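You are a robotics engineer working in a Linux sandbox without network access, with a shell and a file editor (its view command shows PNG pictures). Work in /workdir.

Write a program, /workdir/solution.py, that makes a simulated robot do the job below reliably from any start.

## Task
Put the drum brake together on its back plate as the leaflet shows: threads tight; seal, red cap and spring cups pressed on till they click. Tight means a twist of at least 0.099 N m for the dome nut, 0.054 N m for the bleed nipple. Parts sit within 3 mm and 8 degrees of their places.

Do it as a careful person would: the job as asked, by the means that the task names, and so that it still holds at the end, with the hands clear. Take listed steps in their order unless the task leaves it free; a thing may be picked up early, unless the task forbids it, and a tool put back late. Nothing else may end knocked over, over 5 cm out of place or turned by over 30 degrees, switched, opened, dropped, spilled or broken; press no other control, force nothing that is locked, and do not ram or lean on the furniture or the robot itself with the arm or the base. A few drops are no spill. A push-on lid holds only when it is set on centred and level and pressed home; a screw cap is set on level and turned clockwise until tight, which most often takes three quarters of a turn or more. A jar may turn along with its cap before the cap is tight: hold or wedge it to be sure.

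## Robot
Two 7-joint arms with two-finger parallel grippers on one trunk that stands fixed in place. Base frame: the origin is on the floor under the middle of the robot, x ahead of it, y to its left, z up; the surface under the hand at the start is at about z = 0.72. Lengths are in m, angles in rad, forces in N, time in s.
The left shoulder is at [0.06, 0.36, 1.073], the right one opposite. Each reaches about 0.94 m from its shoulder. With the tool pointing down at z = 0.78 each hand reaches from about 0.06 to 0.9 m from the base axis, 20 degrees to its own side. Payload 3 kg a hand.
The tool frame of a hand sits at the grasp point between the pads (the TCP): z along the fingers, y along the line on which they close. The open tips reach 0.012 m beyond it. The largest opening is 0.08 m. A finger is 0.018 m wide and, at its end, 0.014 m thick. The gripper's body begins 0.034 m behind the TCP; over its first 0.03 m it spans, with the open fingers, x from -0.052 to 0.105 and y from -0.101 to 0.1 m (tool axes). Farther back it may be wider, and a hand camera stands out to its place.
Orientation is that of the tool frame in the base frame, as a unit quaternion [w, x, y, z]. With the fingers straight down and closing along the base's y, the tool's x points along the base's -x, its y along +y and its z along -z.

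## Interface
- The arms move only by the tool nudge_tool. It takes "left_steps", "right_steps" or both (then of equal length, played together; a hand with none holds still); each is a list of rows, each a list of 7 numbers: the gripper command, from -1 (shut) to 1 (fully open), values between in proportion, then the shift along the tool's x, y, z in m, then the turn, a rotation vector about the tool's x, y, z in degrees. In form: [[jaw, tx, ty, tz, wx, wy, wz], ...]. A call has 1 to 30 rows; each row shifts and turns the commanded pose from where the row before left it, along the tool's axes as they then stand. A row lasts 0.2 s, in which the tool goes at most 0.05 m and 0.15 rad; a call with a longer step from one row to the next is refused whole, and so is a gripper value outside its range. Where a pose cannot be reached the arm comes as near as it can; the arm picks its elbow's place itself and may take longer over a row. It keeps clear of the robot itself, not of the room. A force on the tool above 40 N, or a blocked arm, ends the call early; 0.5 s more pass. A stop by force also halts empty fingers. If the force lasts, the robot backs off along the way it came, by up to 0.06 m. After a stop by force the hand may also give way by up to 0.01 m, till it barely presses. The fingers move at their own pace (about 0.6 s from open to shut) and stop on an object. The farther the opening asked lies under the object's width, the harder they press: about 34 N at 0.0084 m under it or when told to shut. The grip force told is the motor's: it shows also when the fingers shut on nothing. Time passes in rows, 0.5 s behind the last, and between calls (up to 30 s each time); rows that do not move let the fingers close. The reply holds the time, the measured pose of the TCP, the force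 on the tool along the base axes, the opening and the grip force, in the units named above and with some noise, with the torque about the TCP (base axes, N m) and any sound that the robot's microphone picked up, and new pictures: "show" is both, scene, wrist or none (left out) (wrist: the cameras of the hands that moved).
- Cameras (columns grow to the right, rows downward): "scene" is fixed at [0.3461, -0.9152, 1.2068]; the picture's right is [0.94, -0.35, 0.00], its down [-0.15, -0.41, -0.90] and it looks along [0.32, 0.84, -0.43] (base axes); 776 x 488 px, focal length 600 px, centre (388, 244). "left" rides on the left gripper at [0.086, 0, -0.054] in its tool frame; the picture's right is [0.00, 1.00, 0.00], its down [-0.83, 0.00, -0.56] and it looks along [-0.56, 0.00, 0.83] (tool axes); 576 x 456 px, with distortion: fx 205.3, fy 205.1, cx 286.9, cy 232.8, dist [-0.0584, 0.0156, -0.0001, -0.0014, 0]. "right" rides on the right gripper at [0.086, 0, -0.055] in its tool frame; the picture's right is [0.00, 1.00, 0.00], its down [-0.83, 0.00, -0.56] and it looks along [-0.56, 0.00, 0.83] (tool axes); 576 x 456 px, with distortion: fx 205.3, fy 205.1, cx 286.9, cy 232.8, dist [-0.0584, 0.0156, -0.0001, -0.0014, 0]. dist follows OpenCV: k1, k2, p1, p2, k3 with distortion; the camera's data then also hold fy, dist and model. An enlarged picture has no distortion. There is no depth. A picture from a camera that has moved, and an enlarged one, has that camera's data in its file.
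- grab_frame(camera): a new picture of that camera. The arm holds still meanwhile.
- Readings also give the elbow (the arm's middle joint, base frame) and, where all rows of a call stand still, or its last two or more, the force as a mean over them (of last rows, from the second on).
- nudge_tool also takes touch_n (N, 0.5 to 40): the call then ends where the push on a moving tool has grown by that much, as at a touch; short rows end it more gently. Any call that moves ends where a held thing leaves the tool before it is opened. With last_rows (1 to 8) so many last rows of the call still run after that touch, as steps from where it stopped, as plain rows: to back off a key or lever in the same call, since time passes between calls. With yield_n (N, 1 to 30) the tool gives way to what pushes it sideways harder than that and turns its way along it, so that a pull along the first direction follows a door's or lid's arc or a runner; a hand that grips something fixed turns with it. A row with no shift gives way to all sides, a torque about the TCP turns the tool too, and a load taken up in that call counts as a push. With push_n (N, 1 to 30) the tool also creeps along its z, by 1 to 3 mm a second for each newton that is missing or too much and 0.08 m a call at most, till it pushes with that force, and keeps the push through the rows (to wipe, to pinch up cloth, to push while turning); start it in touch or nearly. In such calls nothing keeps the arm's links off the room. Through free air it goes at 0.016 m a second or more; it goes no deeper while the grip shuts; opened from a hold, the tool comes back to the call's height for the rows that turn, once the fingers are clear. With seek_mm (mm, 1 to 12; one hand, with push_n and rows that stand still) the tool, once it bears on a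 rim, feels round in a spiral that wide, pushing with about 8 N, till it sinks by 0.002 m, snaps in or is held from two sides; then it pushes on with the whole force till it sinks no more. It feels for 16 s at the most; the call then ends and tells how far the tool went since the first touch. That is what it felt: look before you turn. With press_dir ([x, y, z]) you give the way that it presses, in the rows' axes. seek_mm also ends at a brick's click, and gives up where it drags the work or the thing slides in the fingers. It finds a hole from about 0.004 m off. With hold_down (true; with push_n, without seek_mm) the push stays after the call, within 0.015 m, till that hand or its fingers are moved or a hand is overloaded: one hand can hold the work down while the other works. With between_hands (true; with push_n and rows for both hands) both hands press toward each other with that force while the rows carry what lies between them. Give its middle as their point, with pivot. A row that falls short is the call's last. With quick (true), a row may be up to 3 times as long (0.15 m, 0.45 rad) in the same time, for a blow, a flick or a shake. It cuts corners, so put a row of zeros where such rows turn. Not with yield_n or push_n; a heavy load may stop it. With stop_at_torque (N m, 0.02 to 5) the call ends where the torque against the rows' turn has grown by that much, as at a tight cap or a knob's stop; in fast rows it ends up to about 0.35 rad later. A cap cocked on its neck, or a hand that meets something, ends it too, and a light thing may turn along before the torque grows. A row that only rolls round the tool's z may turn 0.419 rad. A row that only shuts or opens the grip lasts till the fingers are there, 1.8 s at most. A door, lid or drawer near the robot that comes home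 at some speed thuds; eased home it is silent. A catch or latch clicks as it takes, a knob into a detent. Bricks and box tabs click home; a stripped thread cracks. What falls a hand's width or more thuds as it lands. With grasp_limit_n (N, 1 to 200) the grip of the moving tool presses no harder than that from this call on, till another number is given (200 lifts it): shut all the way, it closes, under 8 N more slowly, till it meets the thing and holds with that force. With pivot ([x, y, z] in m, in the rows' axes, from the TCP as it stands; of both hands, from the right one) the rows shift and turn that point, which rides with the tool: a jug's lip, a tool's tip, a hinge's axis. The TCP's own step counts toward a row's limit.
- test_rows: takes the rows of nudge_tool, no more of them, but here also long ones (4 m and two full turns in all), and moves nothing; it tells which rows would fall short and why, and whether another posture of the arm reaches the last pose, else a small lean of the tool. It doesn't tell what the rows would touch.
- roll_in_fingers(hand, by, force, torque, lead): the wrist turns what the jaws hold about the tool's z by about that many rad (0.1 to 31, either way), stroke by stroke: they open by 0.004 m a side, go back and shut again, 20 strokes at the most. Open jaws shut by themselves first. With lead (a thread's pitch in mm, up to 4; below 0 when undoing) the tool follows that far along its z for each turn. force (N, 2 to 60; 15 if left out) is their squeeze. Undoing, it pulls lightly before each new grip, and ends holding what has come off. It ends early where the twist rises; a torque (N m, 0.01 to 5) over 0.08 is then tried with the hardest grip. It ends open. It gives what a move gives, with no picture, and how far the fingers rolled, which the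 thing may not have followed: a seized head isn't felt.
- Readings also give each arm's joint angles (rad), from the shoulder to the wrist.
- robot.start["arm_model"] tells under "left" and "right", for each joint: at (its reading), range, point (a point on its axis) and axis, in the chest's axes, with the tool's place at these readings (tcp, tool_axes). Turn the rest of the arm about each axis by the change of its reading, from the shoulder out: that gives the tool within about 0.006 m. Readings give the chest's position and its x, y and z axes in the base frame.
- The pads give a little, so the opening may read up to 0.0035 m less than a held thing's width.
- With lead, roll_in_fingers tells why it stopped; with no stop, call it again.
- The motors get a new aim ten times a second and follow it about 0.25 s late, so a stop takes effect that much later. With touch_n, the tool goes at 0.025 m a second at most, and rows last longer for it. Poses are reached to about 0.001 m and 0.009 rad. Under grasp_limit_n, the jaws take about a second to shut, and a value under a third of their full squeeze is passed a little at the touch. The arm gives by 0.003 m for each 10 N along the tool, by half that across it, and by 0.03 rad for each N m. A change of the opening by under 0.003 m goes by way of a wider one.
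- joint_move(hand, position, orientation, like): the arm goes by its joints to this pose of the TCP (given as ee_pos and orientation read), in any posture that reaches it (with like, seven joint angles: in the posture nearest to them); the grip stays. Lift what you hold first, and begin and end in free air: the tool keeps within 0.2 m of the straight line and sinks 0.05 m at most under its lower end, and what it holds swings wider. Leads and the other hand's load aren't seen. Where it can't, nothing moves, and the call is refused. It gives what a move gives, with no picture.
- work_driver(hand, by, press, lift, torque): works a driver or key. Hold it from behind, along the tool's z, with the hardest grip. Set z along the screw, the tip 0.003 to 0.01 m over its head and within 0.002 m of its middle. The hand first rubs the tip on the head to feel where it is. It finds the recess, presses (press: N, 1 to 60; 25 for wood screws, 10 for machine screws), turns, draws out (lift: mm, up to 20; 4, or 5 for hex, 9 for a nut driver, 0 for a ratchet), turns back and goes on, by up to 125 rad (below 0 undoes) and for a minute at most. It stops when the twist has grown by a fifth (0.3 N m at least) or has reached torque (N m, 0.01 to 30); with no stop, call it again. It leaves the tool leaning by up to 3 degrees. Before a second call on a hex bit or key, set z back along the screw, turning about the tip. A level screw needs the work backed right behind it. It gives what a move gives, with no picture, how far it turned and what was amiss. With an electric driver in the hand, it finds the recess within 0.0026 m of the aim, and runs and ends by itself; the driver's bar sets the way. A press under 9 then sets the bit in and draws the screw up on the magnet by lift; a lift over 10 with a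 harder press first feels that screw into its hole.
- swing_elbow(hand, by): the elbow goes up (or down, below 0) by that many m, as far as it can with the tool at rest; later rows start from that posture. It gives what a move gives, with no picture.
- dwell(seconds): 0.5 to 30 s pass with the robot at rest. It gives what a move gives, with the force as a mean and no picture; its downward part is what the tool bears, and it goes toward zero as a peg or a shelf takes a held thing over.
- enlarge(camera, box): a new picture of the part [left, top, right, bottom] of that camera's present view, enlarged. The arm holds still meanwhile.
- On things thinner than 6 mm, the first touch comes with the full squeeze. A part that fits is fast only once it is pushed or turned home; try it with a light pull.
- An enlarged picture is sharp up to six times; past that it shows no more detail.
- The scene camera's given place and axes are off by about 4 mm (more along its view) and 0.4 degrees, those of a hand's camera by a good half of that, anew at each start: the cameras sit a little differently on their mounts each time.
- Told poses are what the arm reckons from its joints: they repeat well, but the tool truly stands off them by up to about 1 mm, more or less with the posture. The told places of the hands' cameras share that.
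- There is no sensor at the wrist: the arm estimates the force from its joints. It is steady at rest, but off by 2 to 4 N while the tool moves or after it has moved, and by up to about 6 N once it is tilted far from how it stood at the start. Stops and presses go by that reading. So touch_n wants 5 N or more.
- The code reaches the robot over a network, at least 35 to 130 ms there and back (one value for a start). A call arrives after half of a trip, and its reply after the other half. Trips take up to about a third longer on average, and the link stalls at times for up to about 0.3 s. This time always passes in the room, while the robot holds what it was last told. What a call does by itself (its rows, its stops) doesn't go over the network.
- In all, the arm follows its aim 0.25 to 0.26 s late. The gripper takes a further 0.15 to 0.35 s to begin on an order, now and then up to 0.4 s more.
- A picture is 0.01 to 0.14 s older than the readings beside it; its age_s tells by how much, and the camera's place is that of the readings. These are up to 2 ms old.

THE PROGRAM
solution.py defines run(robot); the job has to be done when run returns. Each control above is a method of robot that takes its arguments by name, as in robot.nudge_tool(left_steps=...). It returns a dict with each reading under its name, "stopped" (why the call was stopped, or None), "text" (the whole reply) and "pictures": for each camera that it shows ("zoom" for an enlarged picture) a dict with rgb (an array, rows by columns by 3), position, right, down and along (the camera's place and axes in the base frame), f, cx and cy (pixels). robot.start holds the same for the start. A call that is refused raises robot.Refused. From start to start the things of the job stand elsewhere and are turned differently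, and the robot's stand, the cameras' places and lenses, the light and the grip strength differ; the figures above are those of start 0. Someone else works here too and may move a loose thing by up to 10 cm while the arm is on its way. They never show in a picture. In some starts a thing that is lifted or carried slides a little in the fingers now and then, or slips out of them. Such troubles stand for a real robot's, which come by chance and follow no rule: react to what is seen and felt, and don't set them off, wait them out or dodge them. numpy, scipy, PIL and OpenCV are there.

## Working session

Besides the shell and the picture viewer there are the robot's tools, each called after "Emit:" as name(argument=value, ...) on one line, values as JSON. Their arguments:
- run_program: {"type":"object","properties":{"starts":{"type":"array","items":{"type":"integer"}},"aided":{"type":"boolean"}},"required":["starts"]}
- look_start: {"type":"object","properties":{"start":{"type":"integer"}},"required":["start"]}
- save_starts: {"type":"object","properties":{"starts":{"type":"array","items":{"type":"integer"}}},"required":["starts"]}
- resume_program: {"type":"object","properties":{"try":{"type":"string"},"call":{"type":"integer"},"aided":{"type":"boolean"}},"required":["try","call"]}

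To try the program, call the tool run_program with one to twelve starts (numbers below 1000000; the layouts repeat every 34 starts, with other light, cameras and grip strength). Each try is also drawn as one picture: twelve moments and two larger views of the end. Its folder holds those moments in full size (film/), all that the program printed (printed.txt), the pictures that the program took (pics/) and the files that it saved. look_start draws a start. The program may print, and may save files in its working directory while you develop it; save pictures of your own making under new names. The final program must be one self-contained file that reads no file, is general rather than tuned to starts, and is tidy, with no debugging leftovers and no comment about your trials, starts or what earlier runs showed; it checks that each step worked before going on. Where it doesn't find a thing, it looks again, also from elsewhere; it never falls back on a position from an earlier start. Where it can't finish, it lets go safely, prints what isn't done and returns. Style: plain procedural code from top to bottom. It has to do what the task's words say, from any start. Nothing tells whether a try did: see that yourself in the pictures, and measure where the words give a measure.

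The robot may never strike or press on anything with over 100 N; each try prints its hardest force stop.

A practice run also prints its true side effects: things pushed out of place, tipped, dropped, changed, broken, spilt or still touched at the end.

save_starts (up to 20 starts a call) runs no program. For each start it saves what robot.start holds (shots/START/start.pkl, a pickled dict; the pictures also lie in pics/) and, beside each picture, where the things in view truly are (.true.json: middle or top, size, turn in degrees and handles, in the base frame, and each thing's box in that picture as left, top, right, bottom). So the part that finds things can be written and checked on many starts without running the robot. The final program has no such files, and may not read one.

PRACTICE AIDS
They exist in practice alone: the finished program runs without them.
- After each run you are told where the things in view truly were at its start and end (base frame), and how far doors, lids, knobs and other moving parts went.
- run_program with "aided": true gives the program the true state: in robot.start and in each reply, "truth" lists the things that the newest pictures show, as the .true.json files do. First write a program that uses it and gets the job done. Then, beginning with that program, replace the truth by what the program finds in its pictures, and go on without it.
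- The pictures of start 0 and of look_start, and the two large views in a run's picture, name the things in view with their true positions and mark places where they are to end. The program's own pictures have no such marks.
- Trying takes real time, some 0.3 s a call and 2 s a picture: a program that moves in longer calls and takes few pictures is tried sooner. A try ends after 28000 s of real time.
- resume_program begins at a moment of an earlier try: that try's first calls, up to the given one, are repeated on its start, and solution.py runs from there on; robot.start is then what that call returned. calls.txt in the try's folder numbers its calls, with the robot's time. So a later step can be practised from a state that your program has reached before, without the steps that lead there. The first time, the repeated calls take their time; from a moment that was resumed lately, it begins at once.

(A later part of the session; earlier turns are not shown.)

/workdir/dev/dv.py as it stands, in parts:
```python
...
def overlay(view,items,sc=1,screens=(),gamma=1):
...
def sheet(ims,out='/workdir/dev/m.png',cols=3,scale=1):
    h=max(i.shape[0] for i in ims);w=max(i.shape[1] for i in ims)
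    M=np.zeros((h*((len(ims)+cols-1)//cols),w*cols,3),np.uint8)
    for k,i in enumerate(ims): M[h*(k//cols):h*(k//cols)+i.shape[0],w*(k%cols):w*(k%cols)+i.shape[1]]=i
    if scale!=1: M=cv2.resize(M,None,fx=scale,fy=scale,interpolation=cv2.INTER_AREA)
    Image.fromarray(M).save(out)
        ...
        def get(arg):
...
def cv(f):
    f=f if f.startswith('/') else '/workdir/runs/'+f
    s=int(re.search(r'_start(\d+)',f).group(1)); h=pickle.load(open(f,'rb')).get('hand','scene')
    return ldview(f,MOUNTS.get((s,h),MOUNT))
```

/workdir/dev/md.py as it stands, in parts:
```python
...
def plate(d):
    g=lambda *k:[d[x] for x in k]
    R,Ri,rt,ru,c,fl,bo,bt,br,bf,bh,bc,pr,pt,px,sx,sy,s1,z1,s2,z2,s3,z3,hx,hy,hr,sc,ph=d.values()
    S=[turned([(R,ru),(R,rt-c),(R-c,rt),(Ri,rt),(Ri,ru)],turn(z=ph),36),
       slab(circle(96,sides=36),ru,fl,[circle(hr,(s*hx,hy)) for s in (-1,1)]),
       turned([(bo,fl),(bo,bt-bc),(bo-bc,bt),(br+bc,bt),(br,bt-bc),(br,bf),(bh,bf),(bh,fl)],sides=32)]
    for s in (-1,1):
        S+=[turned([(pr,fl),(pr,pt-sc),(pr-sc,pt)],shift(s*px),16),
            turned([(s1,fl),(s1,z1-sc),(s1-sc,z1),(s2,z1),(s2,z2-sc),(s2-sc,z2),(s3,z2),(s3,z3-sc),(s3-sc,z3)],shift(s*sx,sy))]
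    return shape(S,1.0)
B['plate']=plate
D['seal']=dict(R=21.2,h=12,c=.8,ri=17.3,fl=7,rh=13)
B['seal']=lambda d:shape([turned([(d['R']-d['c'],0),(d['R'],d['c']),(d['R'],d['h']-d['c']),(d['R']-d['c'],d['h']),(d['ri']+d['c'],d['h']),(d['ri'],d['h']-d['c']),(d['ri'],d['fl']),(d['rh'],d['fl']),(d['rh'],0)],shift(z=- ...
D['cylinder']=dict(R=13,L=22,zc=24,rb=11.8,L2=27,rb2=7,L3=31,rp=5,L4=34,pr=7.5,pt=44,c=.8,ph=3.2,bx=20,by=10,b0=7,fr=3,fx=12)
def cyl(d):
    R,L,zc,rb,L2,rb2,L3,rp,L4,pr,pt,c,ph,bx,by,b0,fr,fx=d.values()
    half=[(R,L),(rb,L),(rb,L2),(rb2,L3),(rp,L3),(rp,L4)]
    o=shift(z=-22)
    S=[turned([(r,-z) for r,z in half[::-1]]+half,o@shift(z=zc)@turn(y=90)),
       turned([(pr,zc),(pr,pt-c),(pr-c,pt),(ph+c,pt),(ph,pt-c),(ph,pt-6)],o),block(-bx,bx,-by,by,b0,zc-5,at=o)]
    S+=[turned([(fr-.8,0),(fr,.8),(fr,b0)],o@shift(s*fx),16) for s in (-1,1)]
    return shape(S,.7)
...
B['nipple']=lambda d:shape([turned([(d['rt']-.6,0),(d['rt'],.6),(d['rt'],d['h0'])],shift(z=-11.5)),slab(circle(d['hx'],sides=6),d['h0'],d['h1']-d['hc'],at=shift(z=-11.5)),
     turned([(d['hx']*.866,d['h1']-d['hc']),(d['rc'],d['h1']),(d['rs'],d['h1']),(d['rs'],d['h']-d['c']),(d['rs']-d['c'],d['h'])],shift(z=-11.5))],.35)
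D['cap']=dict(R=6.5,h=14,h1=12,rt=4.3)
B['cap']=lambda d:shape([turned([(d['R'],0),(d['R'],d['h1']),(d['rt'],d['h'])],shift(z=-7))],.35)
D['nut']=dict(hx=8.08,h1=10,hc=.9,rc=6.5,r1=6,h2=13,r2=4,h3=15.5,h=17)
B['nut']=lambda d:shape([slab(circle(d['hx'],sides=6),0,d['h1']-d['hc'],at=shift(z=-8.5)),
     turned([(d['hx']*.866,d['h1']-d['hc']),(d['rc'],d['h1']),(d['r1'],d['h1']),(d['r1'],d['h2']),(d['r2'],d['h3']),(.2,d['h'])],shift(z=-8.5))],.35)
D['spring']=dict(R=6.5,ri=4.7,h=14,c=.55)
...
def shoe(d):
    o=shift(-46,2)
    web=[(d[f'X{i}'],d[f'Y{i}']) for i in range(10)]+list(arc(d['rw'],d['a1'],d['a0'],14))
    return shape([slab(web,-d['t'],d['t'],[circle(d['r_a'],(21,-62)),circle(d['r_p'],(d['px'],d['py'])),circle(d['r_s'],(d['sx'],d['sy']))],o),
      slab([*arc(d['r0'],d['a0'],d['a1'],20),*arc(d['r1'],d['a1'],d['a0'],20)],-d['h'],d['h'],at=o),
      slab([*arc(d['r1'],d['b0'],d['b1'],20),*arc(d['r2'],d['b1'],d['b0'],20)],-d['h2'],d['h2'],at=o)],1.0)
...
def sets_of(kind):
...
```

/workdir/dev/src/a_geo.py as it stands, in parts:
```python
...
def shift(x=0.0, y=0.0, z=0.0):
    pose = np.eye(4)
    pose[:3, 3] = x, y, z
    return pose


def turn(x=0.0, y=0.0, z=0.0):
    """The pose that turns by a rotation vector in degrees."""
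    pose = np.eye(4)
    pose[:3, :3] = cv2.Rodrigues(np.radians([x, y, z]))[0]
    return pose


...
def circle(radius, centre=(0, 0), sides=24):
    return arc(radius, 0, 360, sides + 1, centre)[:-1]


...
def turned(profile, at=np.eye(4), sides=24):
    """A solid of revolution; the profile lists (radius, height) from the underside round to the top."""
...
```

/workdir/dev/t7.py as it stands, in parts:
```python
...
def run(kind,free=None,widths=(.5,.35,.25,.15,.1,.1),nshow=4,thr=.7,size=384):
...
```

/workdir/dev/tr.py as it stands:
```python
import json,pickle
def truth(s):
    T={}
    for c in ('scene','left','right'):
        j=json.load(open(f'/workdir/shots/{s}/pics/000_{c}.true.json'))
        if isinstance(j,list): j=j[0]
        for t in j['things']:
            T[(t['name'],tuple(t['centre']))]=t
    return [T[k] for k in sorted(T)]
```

View /workdir/dev/m.png

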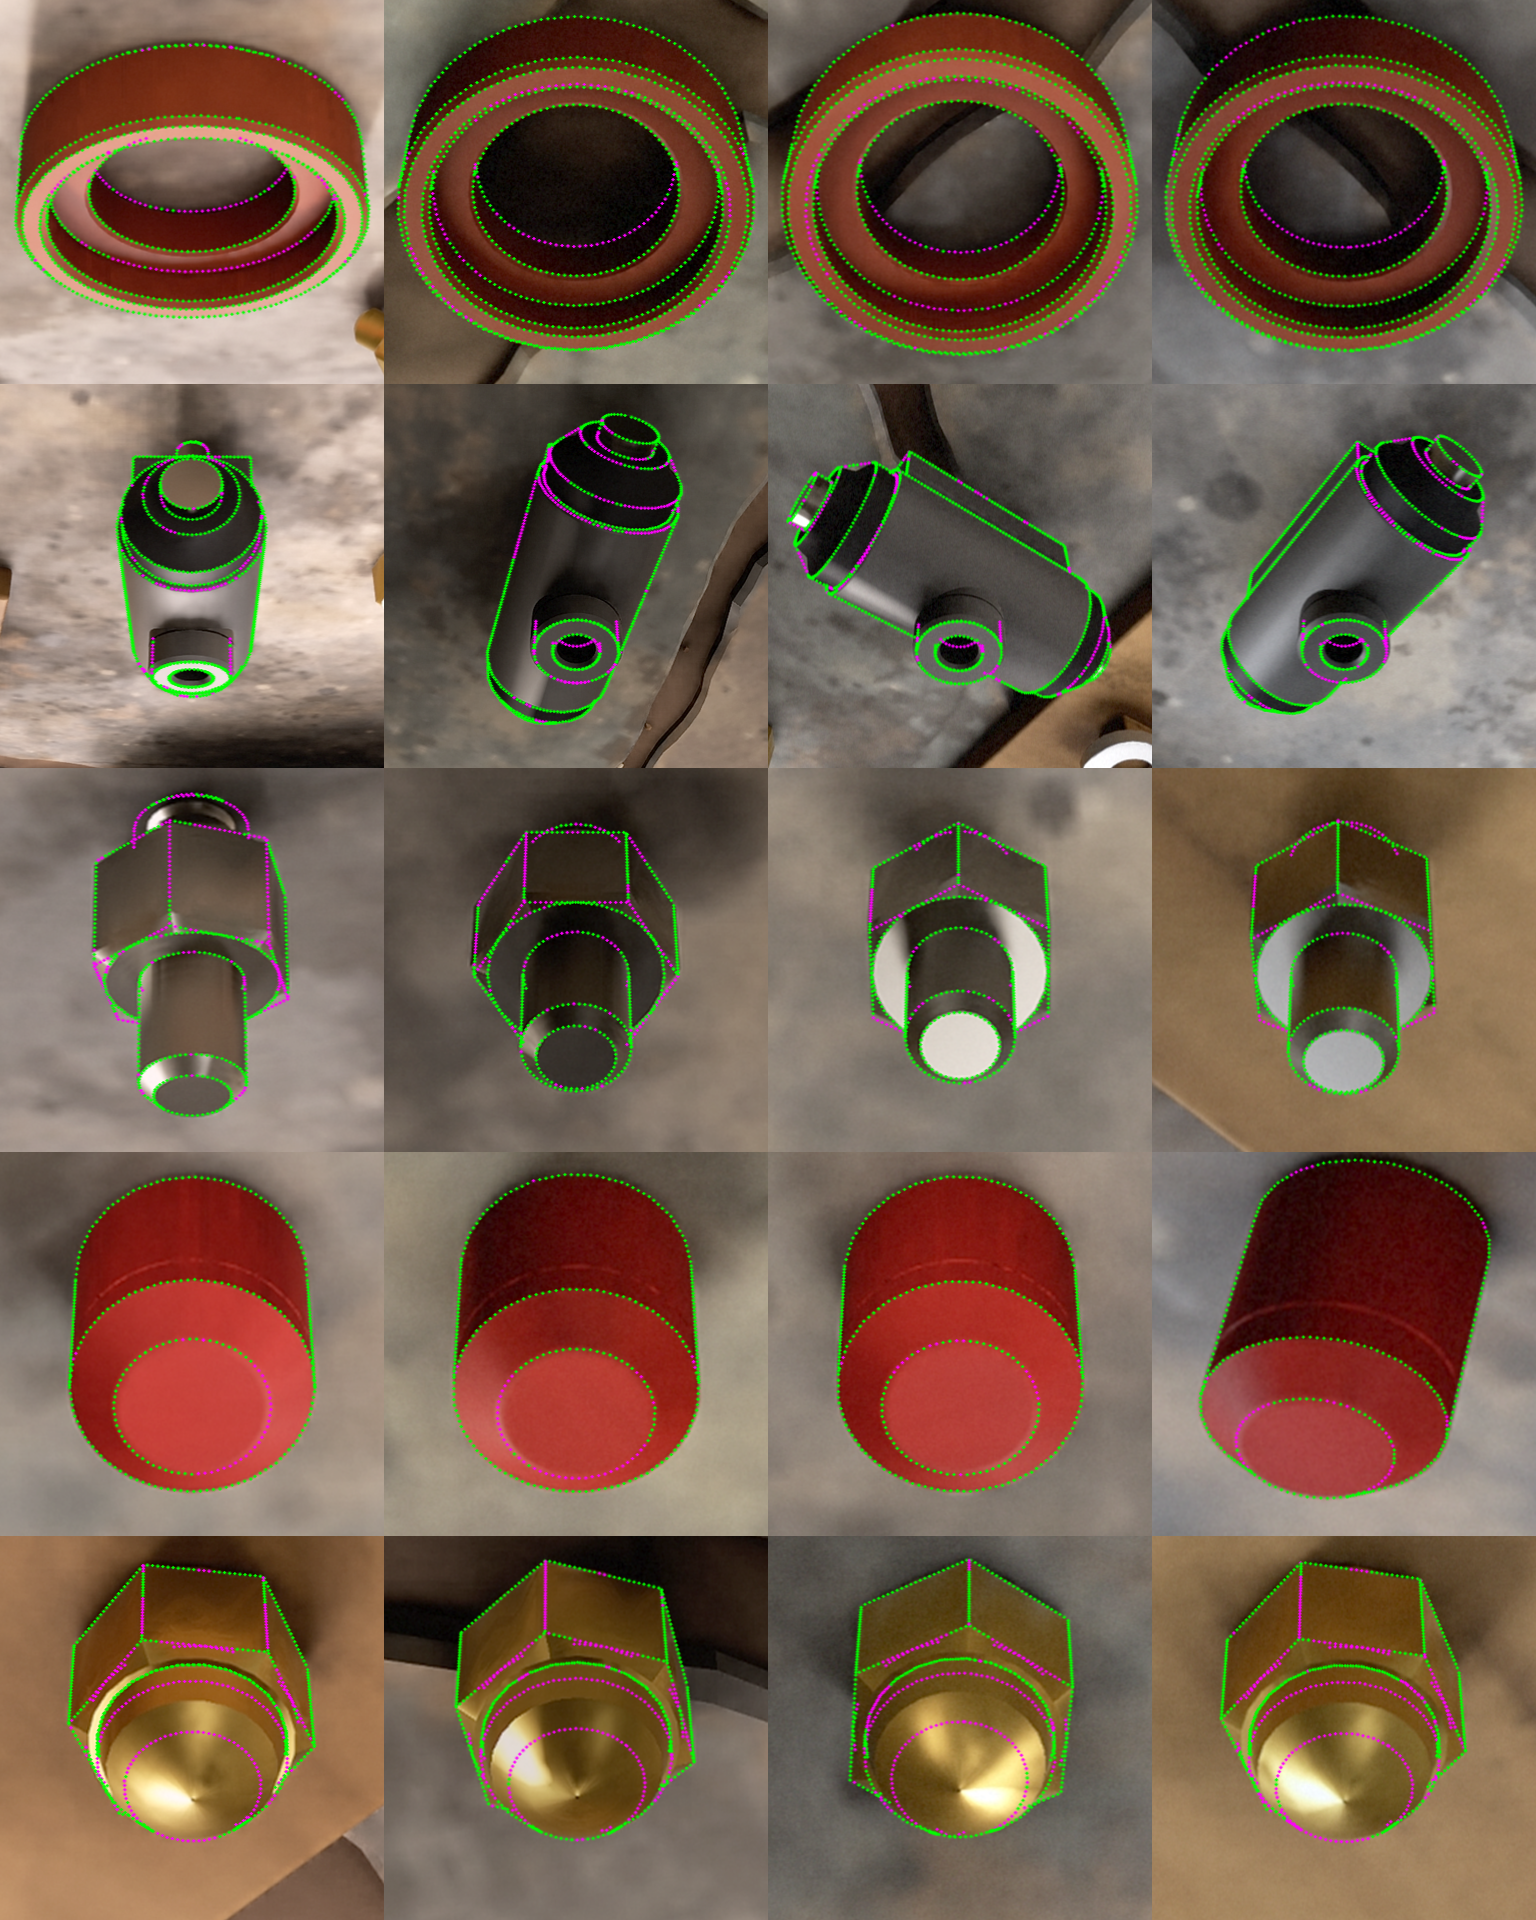

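```bash
cd /workdir/dev; python3 - <<'EOF'
import re,pickle
s=open('md.py').read()
s=s.replace("fl=7,rh=13)","fl=7,rh=13,zb=.8,rb=13.8,fo=6.5)").replace("(d['ri'],d['fl']),(d['rh'],d['fl']),(d['rh'],0)],shift(z=-6)","(d['ri'],d['fo']),(d['rh'],d['fl']),(d['rh'],d['zb']),(d['rb'],0)],shift(z=-6)")
s=s.replace("fr=3,fx=12)","fr=3,fx=12,c2=.9)").replace("fr,fx=d.values()","fr,fx,c2=d.values()").replace("(ph+c,pt),(ph,pt-c),(ph,pt-6)","(ph+c2,pt),(ph,pt-c2),(ph,pt-14)")
s=s.replace("D['cap']=dict(R=6.5,h=14,h1=12,rt=4.3)","D['cap']=dict(R=6.4,h=14,h1=12,rt=4.1,c=.7)").replace("turned([(d['R'],0),(d['R'],d['h1'])","turned([(d['R']-d['c'],0),(d['R'],d['c']),(d['R'],d['h1'])")
s=s.replace("D['nut']=dict(hx=8.08,h1=10,hc=.9,rc=6.5,r1=6,h2=13,r2=4,h3=15.5,h=17)","D['nut']=dict(hx=8.15,h1=10.2,hc=.9,rc=6.9,r1=6.2,h2=13,r2=5.7,h3=15.5,r3=3.3,h=17)")
s=s.replace("turned([(d['hx']*.866,d['h1']-d['hc']),(d['rc'],d['h1']),(d['r1'],d['h1']),(d['r1'],d['h2']),(d['r2'],d['h3']),(.2,d['h'])]","turned([(d['rc'],d['h1']-1.5),(d['rc'],d['h1']),(d['r1'],d['h1']),(d['r2'],d['h2']),(d['r3'],d['h3']),(.2,d['h'])]")
s=s.replace("turned([(d['hx']*.866,d['h1']-d['hc']),(d['rc'],d['h1']),(d['rs'],d['h1'])","turned([(d['rc'],d['h1']-1.5),(d['rc'],d['h1']),(d['rs'],d['h1'])")
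open('md.py','w').write(s)
D=pickle.load(open('D.pkl','rb'))
del D['nut'],D['cap']
D['cylinder'].update(c=.8,pr=8,ph=3.2,zc=25,pt=44)
D['nipple'].update(rt=3,h0=5.6,h1=14,h=23,hc=.6,rc=5.9)
pickle.dump(D,open('D.pkl','wb'))
EOF
cat > t8.py <<'EOF'
from t7 import *
ims=[]
ex=lambda k,*n:[x for x in D[k] if x not in n]
for k,fx in dict(seal=['h'],cylinder=['pt'],nipple=['h'],cap=['h'],nut=['h'],spring=[],cup=['h'],link=['hx'],strut=['r']).items():
    ims+=run(k,ex(k,*fx),widths=(.3,.25,.2,.15,.1,.1),nshow=2)
sheet(ims[4:6]+ims[8:]+ims[2:4],cols=4)
EOF
python3 t8.py | grep -v '^met\|^ 0'
```

```text
seal 17 17 {0}
R=21.73(0.01) c=0.81(0.00) ri=17.93(0.01) fl=6.49(0.01) rh=12.92(0.01) zb=0.69(0.07) rb=13.14(0.01) fo=6.61(0.02)
mean [ 0.22 -0.34 -0.2  -0.07  0.02  0.21] sd [0.47 0.49 0.51 0.13 0.08 0.67]
cylinder 19 19 {0}
R=12.91(0.01) L=21.66(0.02) zc=25.00(0.03) rb=11.92(0.01) L2=25.94(0.03) rb2=7.92(0.02) L3=30.93(0.03) rp=4.99(0.01) L4=33.94(0.04) pr=8.01(0.01) c=0.79(0.01) ph=3.28(0.01) bx=19.62(0.03) by=10.81(0.02) b0=8.37(0.05) fr=2.79(0.06) fx=11.89(0.07) c2=0.80(0.02)
mean [-0.05 -0.16  0.   -0.05  0.07  0.01] sd [0.47 0.34 0.54 0.14 0.09 0.37]
nipple 16 17 {0}
rt=3.60(0.02) h0=5.66(0.03) h1=14.01(0.02) hx=6.96(0.01) rs=3.52(0.00) c=0.99(0.01) hc=0.89(0.02) rc=5.80(0.01)
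mean [ 0.25 -0.03 -0.09 -0.02 -0.09 -0.07] sd [0.41 0.57 0.39 0.15 0.11 0.29]
cap 17 19 {0}
R=6.40(0.01) h1=12.01(0.01) rt=4.07(0.01) c=0.34(0.02)
mean [-0.01 -0.23 -0.01 -0.04 -0.19  0.11] sd [0.41 0.56 0.91 0.21 0.18 1.76]
nut 29 29 {0}
hx=8.16(0.01) h1=10.40(0.02) hc=1.09(0.01) rc=6.81(0.01) r1=6.27(0.01) h2=13.32(0.02) r2=5.55(0.01) h3=15.46(0.16) r3=3.20(0.20)
mean [ 0.51  0.15  0.14  0.03 -0.1  -0.07] sd [0.71 0.64 0.57 0.17 0.15 0.35]
spring 30 31 {0}
R=6.56(0.01) ri=4.72(0.00) h=13.77(0.02) c=0.71(0.00)
mean [-0.2  -0.1  -0.06 -0.03  0.03 -0.27] sd [0.52 0.6  0.8  0.34 0.47 1.68]
cup 35 35 {0}
R=9.01(0.01) c=0.35(0.00) ri=7.53(0.01) fl=2.18(0.01) rh=3.33(0.00)
mean [ 0.3  -0.06 -0.26 -0.   -0.08  0.15] sd [0.34 0.4  0.47 0.23 0.12 0.86]
link 19 19 {0}
L=32.69(0.02) W=10.89(0.01) r1=9.84(0.04) r2=5.17(0.04) hr=5.67(0.00) t=1.85(0.01) L2=32.65(0.01)
mean [ 0.32 -0.04 -0.23 -0.05  0.21  0.04] sd [0.23 0.48 0.69 0.14 0.25 0.2 ]
strut 20 20 {0}
L=43.85(0.05) wr=9.81(0.02) wt=2.07(0.01) t0=41.48(0.06) t1=60.27(0.06) tw=5.77(0.01) tz0=-4.75(0.02) tz1=-1.66(0.02) pr=2.95(0.02) px=52.37(0.06) pz=-13.10(0.03) wx=0.07(0.03)
mean [ 1.42  0.14 -1.97 -0.03  0.19  0.06] sd [0.87 1.24 1.05 3.54 2.47 0.56]
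```

View /workdir/dev/m.png

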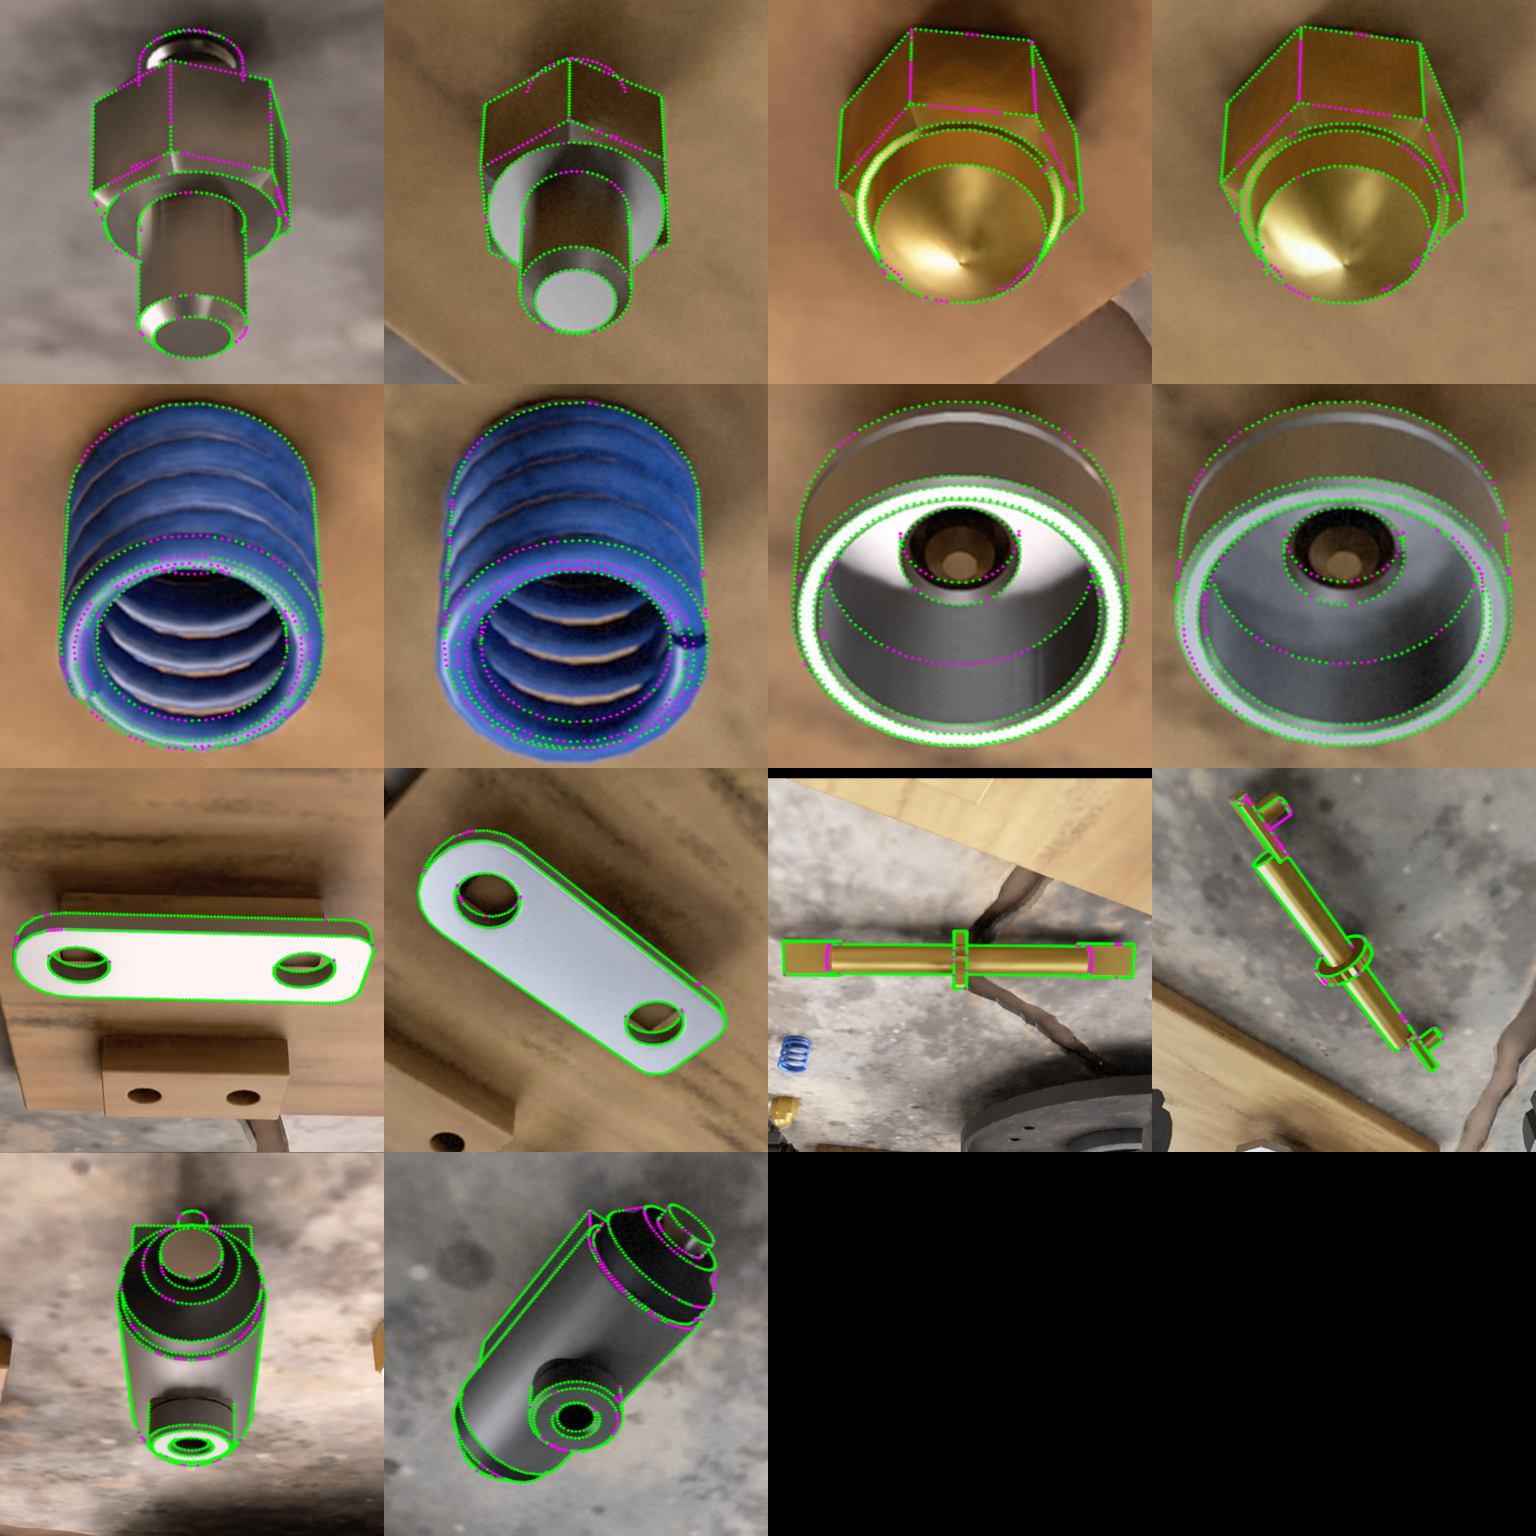

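```bash
cd /workdir/dev; cat > t8.py <<'EOF'
from t7 import *
ims=[]
ex=lambda k,*n:[x for x in D[k] if x not in n]
for k,fx in dict(shoe=['py'],plate=[]).items():
    ims+=run(k,ex(k,*fx),widths=(.8,.6,.5,.4,.3,.25,.2,.15,.1,.1),nshow=2,size=760)
S=sets_of('plate')[0]; b=B['plate'](D['plate'])
v=S['views'][4]; P,m=fit(b,S['pose'],[v],[1,1,.6,.2,.2,1],1.5)
ims=ims[1:]+[overlay(v,[(b,P)],sc=3,gamma=.7)[380:1140,560:1320]]
sheet(ims,cols=2)
EOF
python3 t8.py
```

```text
shoe 29 29 {0}
r0=78.89(0.03) r1=80.46(0.03) r2=84.37(0.03) a0=-47.82(0.02) a1=54.81(0.04) b0=-45.70(0.02) b1=52.66(0.06) h=12.91(0.03) h2=12.79(0.03) t=0.08(0.02) r_a=5.70(0.02) r_p=3.43(0.02) r_s=3.38(0.03) sx=51.78(0.05) sy=34.02(0.05) px=65.66(0.04) rw=78.69(0.03) X0=42.47(0.21) Y0=-66.23(0.13) X1=23.92(0.09) Y1=-75.50(0.04) X2=12.32(0.08) Y2=-73.04(0.07) X3=7.52(0.05) Y3=-62.40(0.09) X4=12.24(0.10) Y4=-53.53(0.09) X5=34.76(0.09) Y5=-38.29(0.10) X6=49.58(0.04) Y6=-15.41(0.09) X7=50.15(0.05) Y7=13.48(0.10) X8=35.64(0.06) Y8=37.98(0.10) X9=35.70(0.07) Y9=70.73(0.10)
met [0.78 0.68 0.73 0.51 0.61 0.72 0.76 0.77 0.69 0.77 0.76 0.72 0.76 0.74 0.63 0.67 0.71 0.78 0.73 0.7  0.78 0.78 0.73 0.75 0.76 0.77 0.71 0.75 0.73]
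mean [ 0.18 -0.13  2.8   0.06 -0.05 -0.06] sd [0.37 0.59 0.44 0.53 0.27 0.19]
plate 22 22 {0}
R=98.01(0.04) Ri=94.15(0.04) rt=26.88(0.12) ru=16.95(0.18) c=0.07(0.02) fl=20.98(0.14) bo=29.25(0.01) bt=31.07(0.12) br=22.75(0.02) bf=25.38(0.12) bh=12.08(0.02) bc=0.02(0.01) pr=2.38(0.02) pt=57.86(0.15) px=66.18(0.04) sx=21.07(0.02) sy=-63.01(0.04) s1=7.88(0.02) z1=33.56(0.14) s2=4.76(0.03) z2=39.72(0.15) s3=4.51(0.03) z3=46.08(0.14) hx=12.03(0.05) hy=63.99(0.05) hr=3.46(0.03) sc=0.02(0.03) ph=-0.03(0.09)
met [0.77 0.76 0.75 0.72 0.69 0.47 0.81 0.8  0.76 0.75 0.81 0.78 0.77 0.75 0.72 0.75 0.8  0.81 0.74 0.74 0.77 0.76]
mean [ 0.33 -0.14 -0.03 -0.13  0.12 -0.13] sd [0.59 0.6  0.88 0.17 0.13 0.37]
```

View /workdir/dev/m.png

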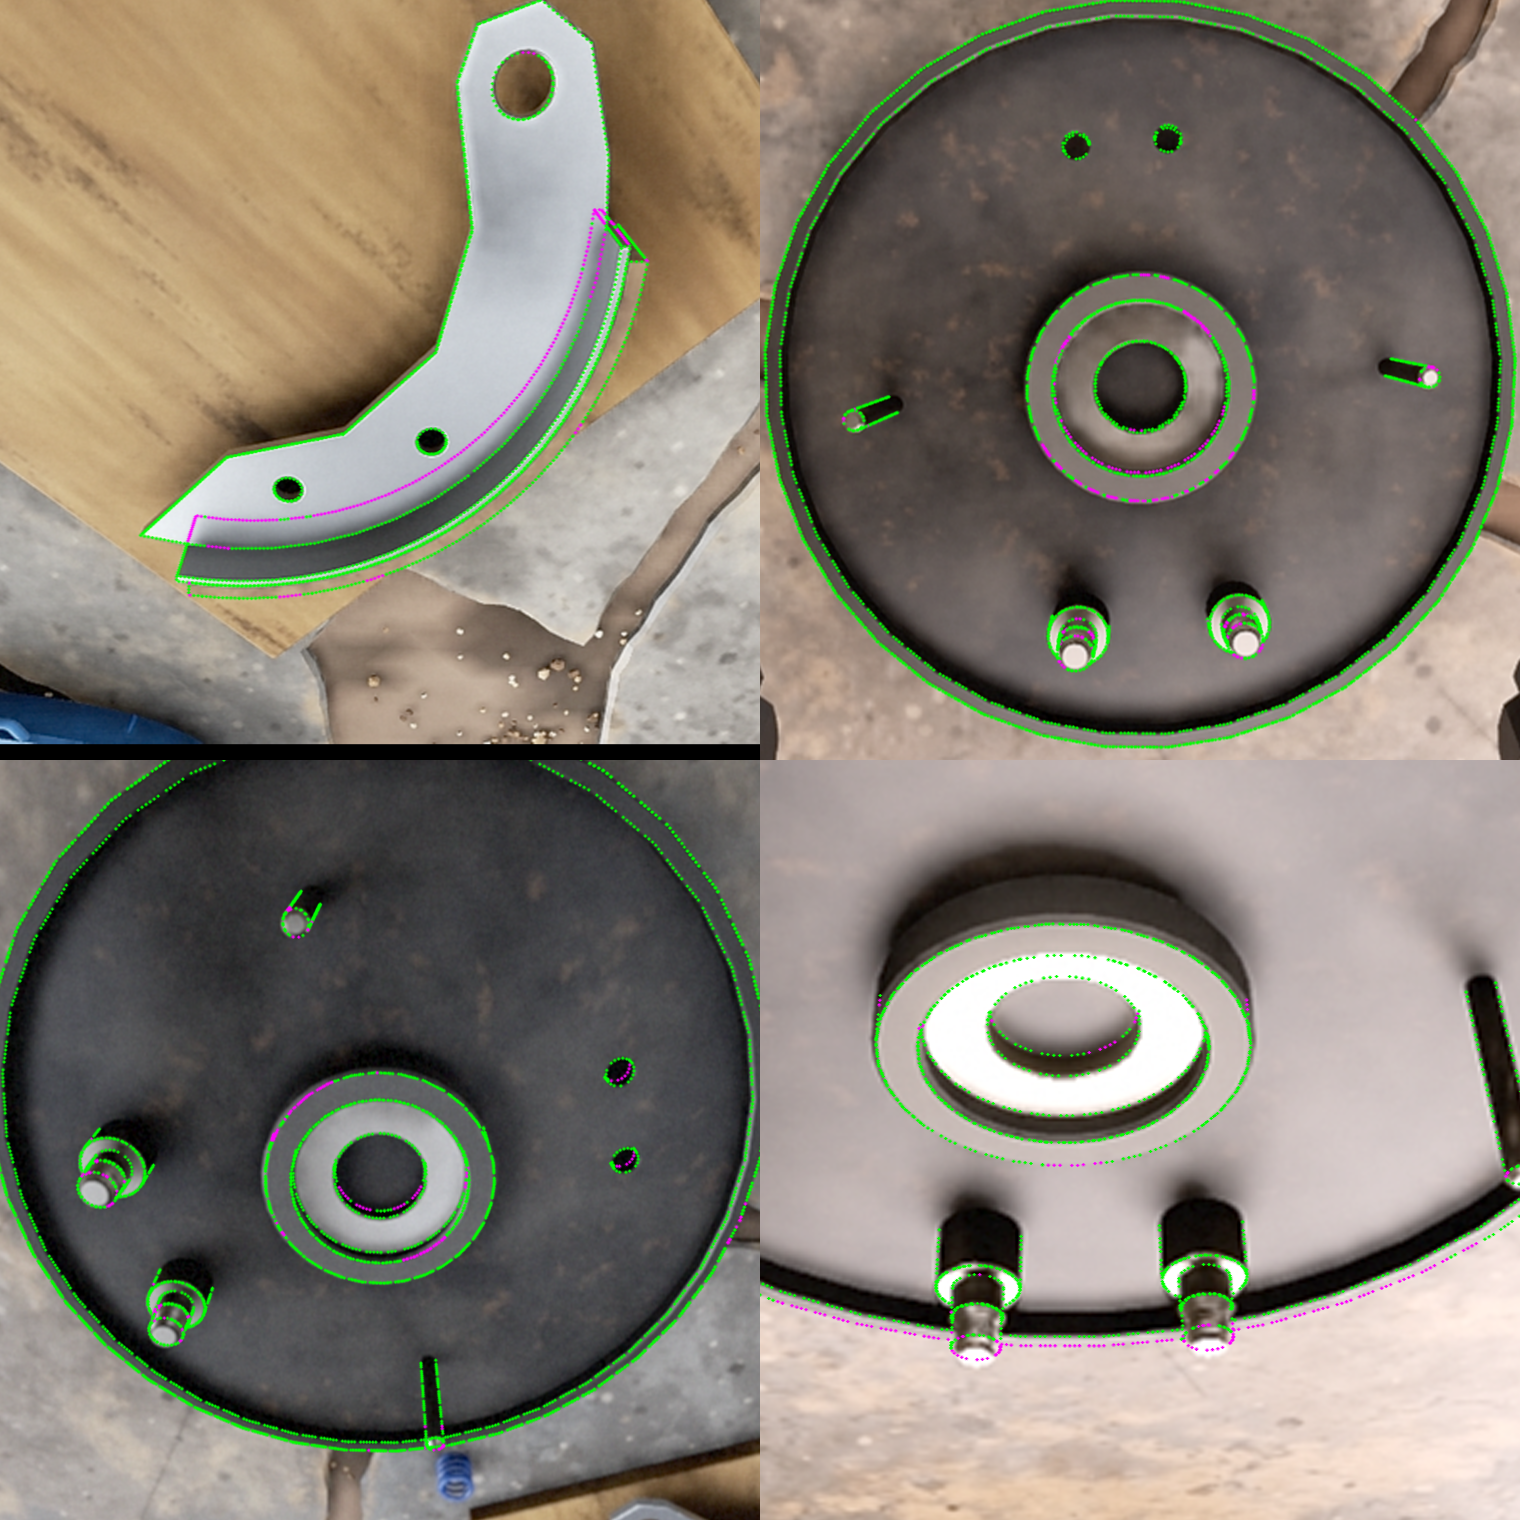

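```bash
cd /workdir/dev; python3 - <<'EOF'
import re,pickle
s=open('md.py').read()
s=s.replace("(21,-62)","(21,-63)")
s=s.replace("(R,rt-c),(R-c,rt),(Ri,rt),(Ri,ru)]","(R,rt-c),(R-c,rt),(Ri+c,rt),(Ri,rt-c),(Ri,ru)]")
open('md.py','w').write(s)
D=pickle.load(open('D.pkl','rb'))
D['shoe'].update(t=2,h=15,h2=14.9,px=66,py=0,rw=80)
for k in D['shoe']:
    if k[0]=='Y': D['shoe'][k]-=.6
D['plate'].update(c=.8,R=98.1,Ri=94,rt=27,bo=30,br=22,bc=.8,bt=31,pr=2.5,px=66,sx=21,sy=-63,s1=8,z1=34,s2=5,z2=41,s3=4,z3=47.5,sc=.6,pt=58.5,ph=0)
D['nipple']['rt']=3
pickle.dump(D,open('D.pkl','wb'))
EOF
cat > t8.py <<'EOF'
from t7 import *
ims=[]
ex=lambda k,*n:[x for x in D[k] if x not in n]
for k,fx in dict(shoe=['py','px','t','rw'],plate=['px','ph','bt']).items():
    ims+=run(k,ex(k,*fx),widths=(.1,)*8,nshow=2,size=760)
S=sets_of('plate')[0]; b=B['plate'](D['plate'])
v=S['views'][4]; P,m=fit(b,S['pose'],[v],[1,1,.6,.2,.2,1],1.5)
v2=cv('003_start0/z6.pkl'); P2,m=fit(b,S['pose'],[v2],[1,1,.6,.2,.2,.1],1.5)
ims=[ims[0],overlay(v,[(b,P)],sc=3,gamma=.7)[380:1140,560:1320]]
sheet(ims,cols=2)
EOF
python3 t8.py
```

```text
shoe 29 29 {0}
r0=79.43(0.02) r1=81.05(0.02) r2=84.97(0.02) a0=-48.11(0.02) a1=54.77(0.04) b0=-45.99(0.02) b1=52.66(0.06) h=14.73(0.04) h2=14.56(0.04) r_a=5.75(0.01) r_p=3.43(0.02) r_s=3.43(0.02) sx=52.16(0.04) sy=34.08(0.05) X0=41.51(0.29) Y0=-67.47(0.17) X1=23.89(0.08) Y1=-76.28(0.03) X2=12.34(0.07) Y2=-73.93(0.06) X3=7.50(0.04) Y3=-63.06(0.07) X4=12.28(0.10) Y4=-54.22(0.09) X5=35.01(0.09) Y5=-38.81(0.09) X6=49.78(0.04) Y6=-16.12(0.08) X7=50.66(0.04) Y7=13.00(0.08) X8=36.07(0.05) Y8=38.16(0.09) X9=36.19(0.05) Y9=70.41(0.09)
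met [0.79 0.76 0.84 0.61 0.68 0.76 0.77 0.78 0.77 0.78 0.8  0.79 0.77 0.75 0.67 0.72 0.72 0.79 0.77 0.74 0.76 0.8  0.79 0.77 0.78 0.75 0.76 0.77 0.78]
mean [ 1.07 -0.11 -0.6  -0.05  0.05 -0.06] sd [0.39 0.53 0.34 0.25 0.13 0.2 ]
plate 22 22 {0}
R=97.89(0.03) Ri=94.03(0.03) rt=26.81(0.05) ru=17.26(0.15) c=0.02(0.01) fl=21.08(0.09) bo=29.96(0.01) br=22.00(0.01) bf=25.63(0.04) bh=12.06(0.02) bc=0.92(0.01) pr=2.37(0.02) pt=57.90(0.12) sx=20.99(0.02) sy=-62.91(0.04) s1=7.87(0.02) z1=33.60(0.09) s2=4.77(0.04) z2=39.76(0.11) s3=4.49(0.03) z3=46.23(0.10) hx=12.02(0.05) hy=63.93(0.05) hr=3.49(0.04) sc=0.04(0.03)
met [0.77 0.78 0.76 0.74 0.68 0.66 0.8  0.8  0.77 0.76 0.79 0.77 0.75 0.74 0.71 0.74 0.79 0.82 0.73 0.78 0.77 0.76]
mean [ 0.19 -0.17  0.23 -0.11  0.06 -0.14] sd [0.52 0.61 0.8  0.14 0.12 0.39]
```

View /workdir/dev/m.png

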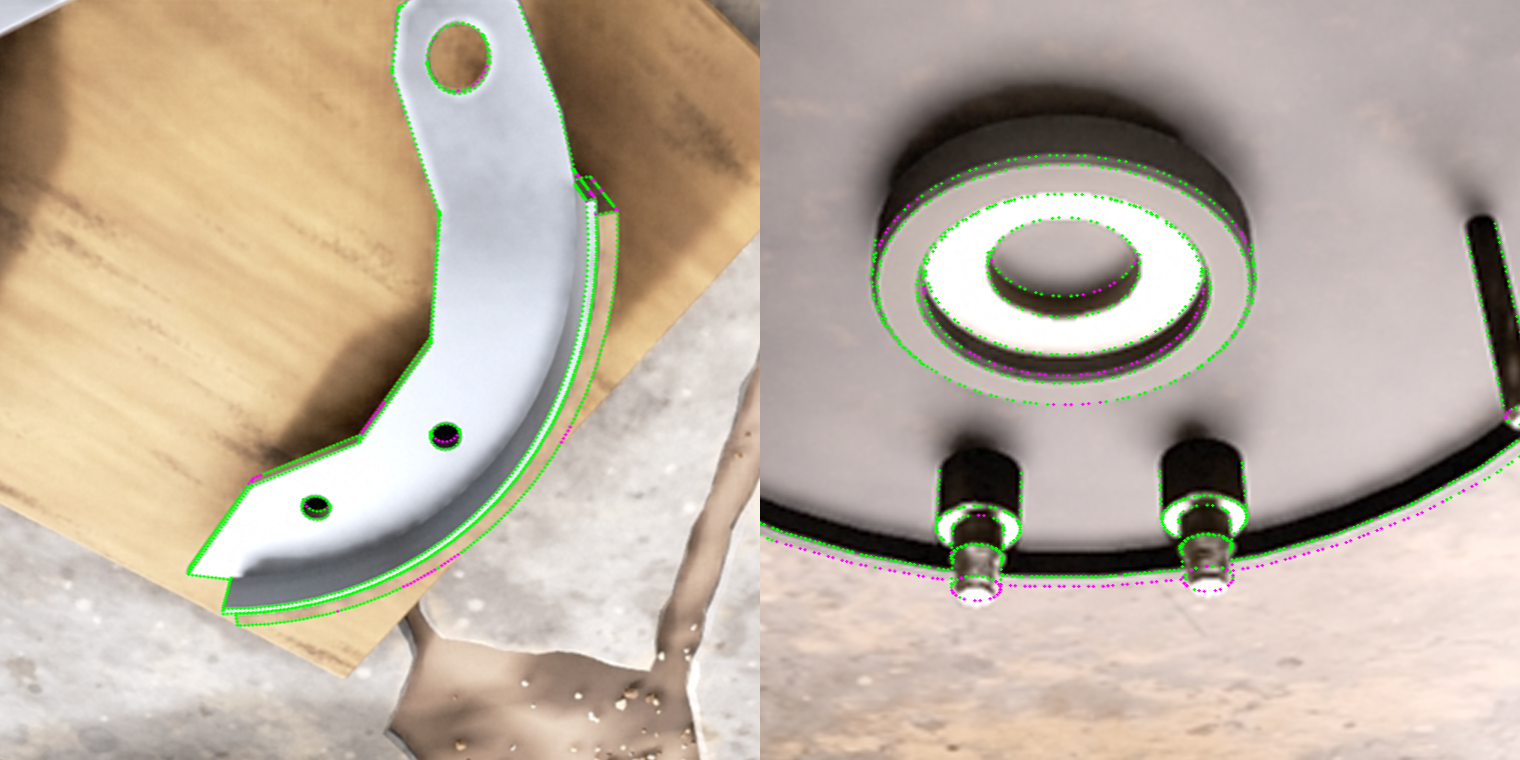

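```bash
cd /workdir/dev; cat > t9.py <<'EOF'
from dv import *
from tr import truth
ims=[]
for s in range(20):
    im=np.full((340,500,3),255,np.uint8)
    f=lambda p:np.round(np.c_[250-p[:,1]*400,340-(p[:,0]-.25)*400]).astype(np.int32)
    for y in (.36,-.36): cv2.polylines(im,[f(circle(.78,(.06,y),90))],True,(200,200,200))
    for t in truth(s):
        n=t['name'];c=np.array(t['centre'][:2]);a,b,_=t['size'];R=turn(z=t['yaw'])[:2,:2]
        col={'brake back plate':(0,0,0),'spring board':(200,140,40),'shoe board':(200,140,40),'brake shoe':(120,120,120),'adjuster strut':(200,160,0),'wheel cylinder':(0,0,0),'hub seal':(255,80,0),'dust cap':(255,0,0),'steady spring':(0,0,255),'dome nut':(200,160,0),'bleed nipple':(0,160,0)}.get(n,(120,120,120))
        o=circle(a/2,c) if n in('brake back plate','hub seal') else c+np.array([[a,b],[-a,b],[-a,-b],[a,-b]])/2@R.T
        (cv2.fillPoly(im,[f(o)],col) if a<.02 else cv2.polylines(im,[f(o)],True,col,1,cv2.LINE_AA))
        if n=='brake back plate': cv2.polylines(im,[f(np.array([c,c+R@[0,.07]]))],False,col)
        if t['tilt'] not in(0,180): cv2.putText(im,str(t['tilt']),tuple(f(c[None])[0]+[4,-4]),0,.4,(255,0,255))
    cv2.putText(im,str(s),(5,20),0,.7,(0,0,0)); cv2.rectangle(im,(0,0),(499,339),(0,0,0)); ims.append(im)
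sheet(ims,cols=4)
EOF
python3 t9.py
```

```text
(no output)
```

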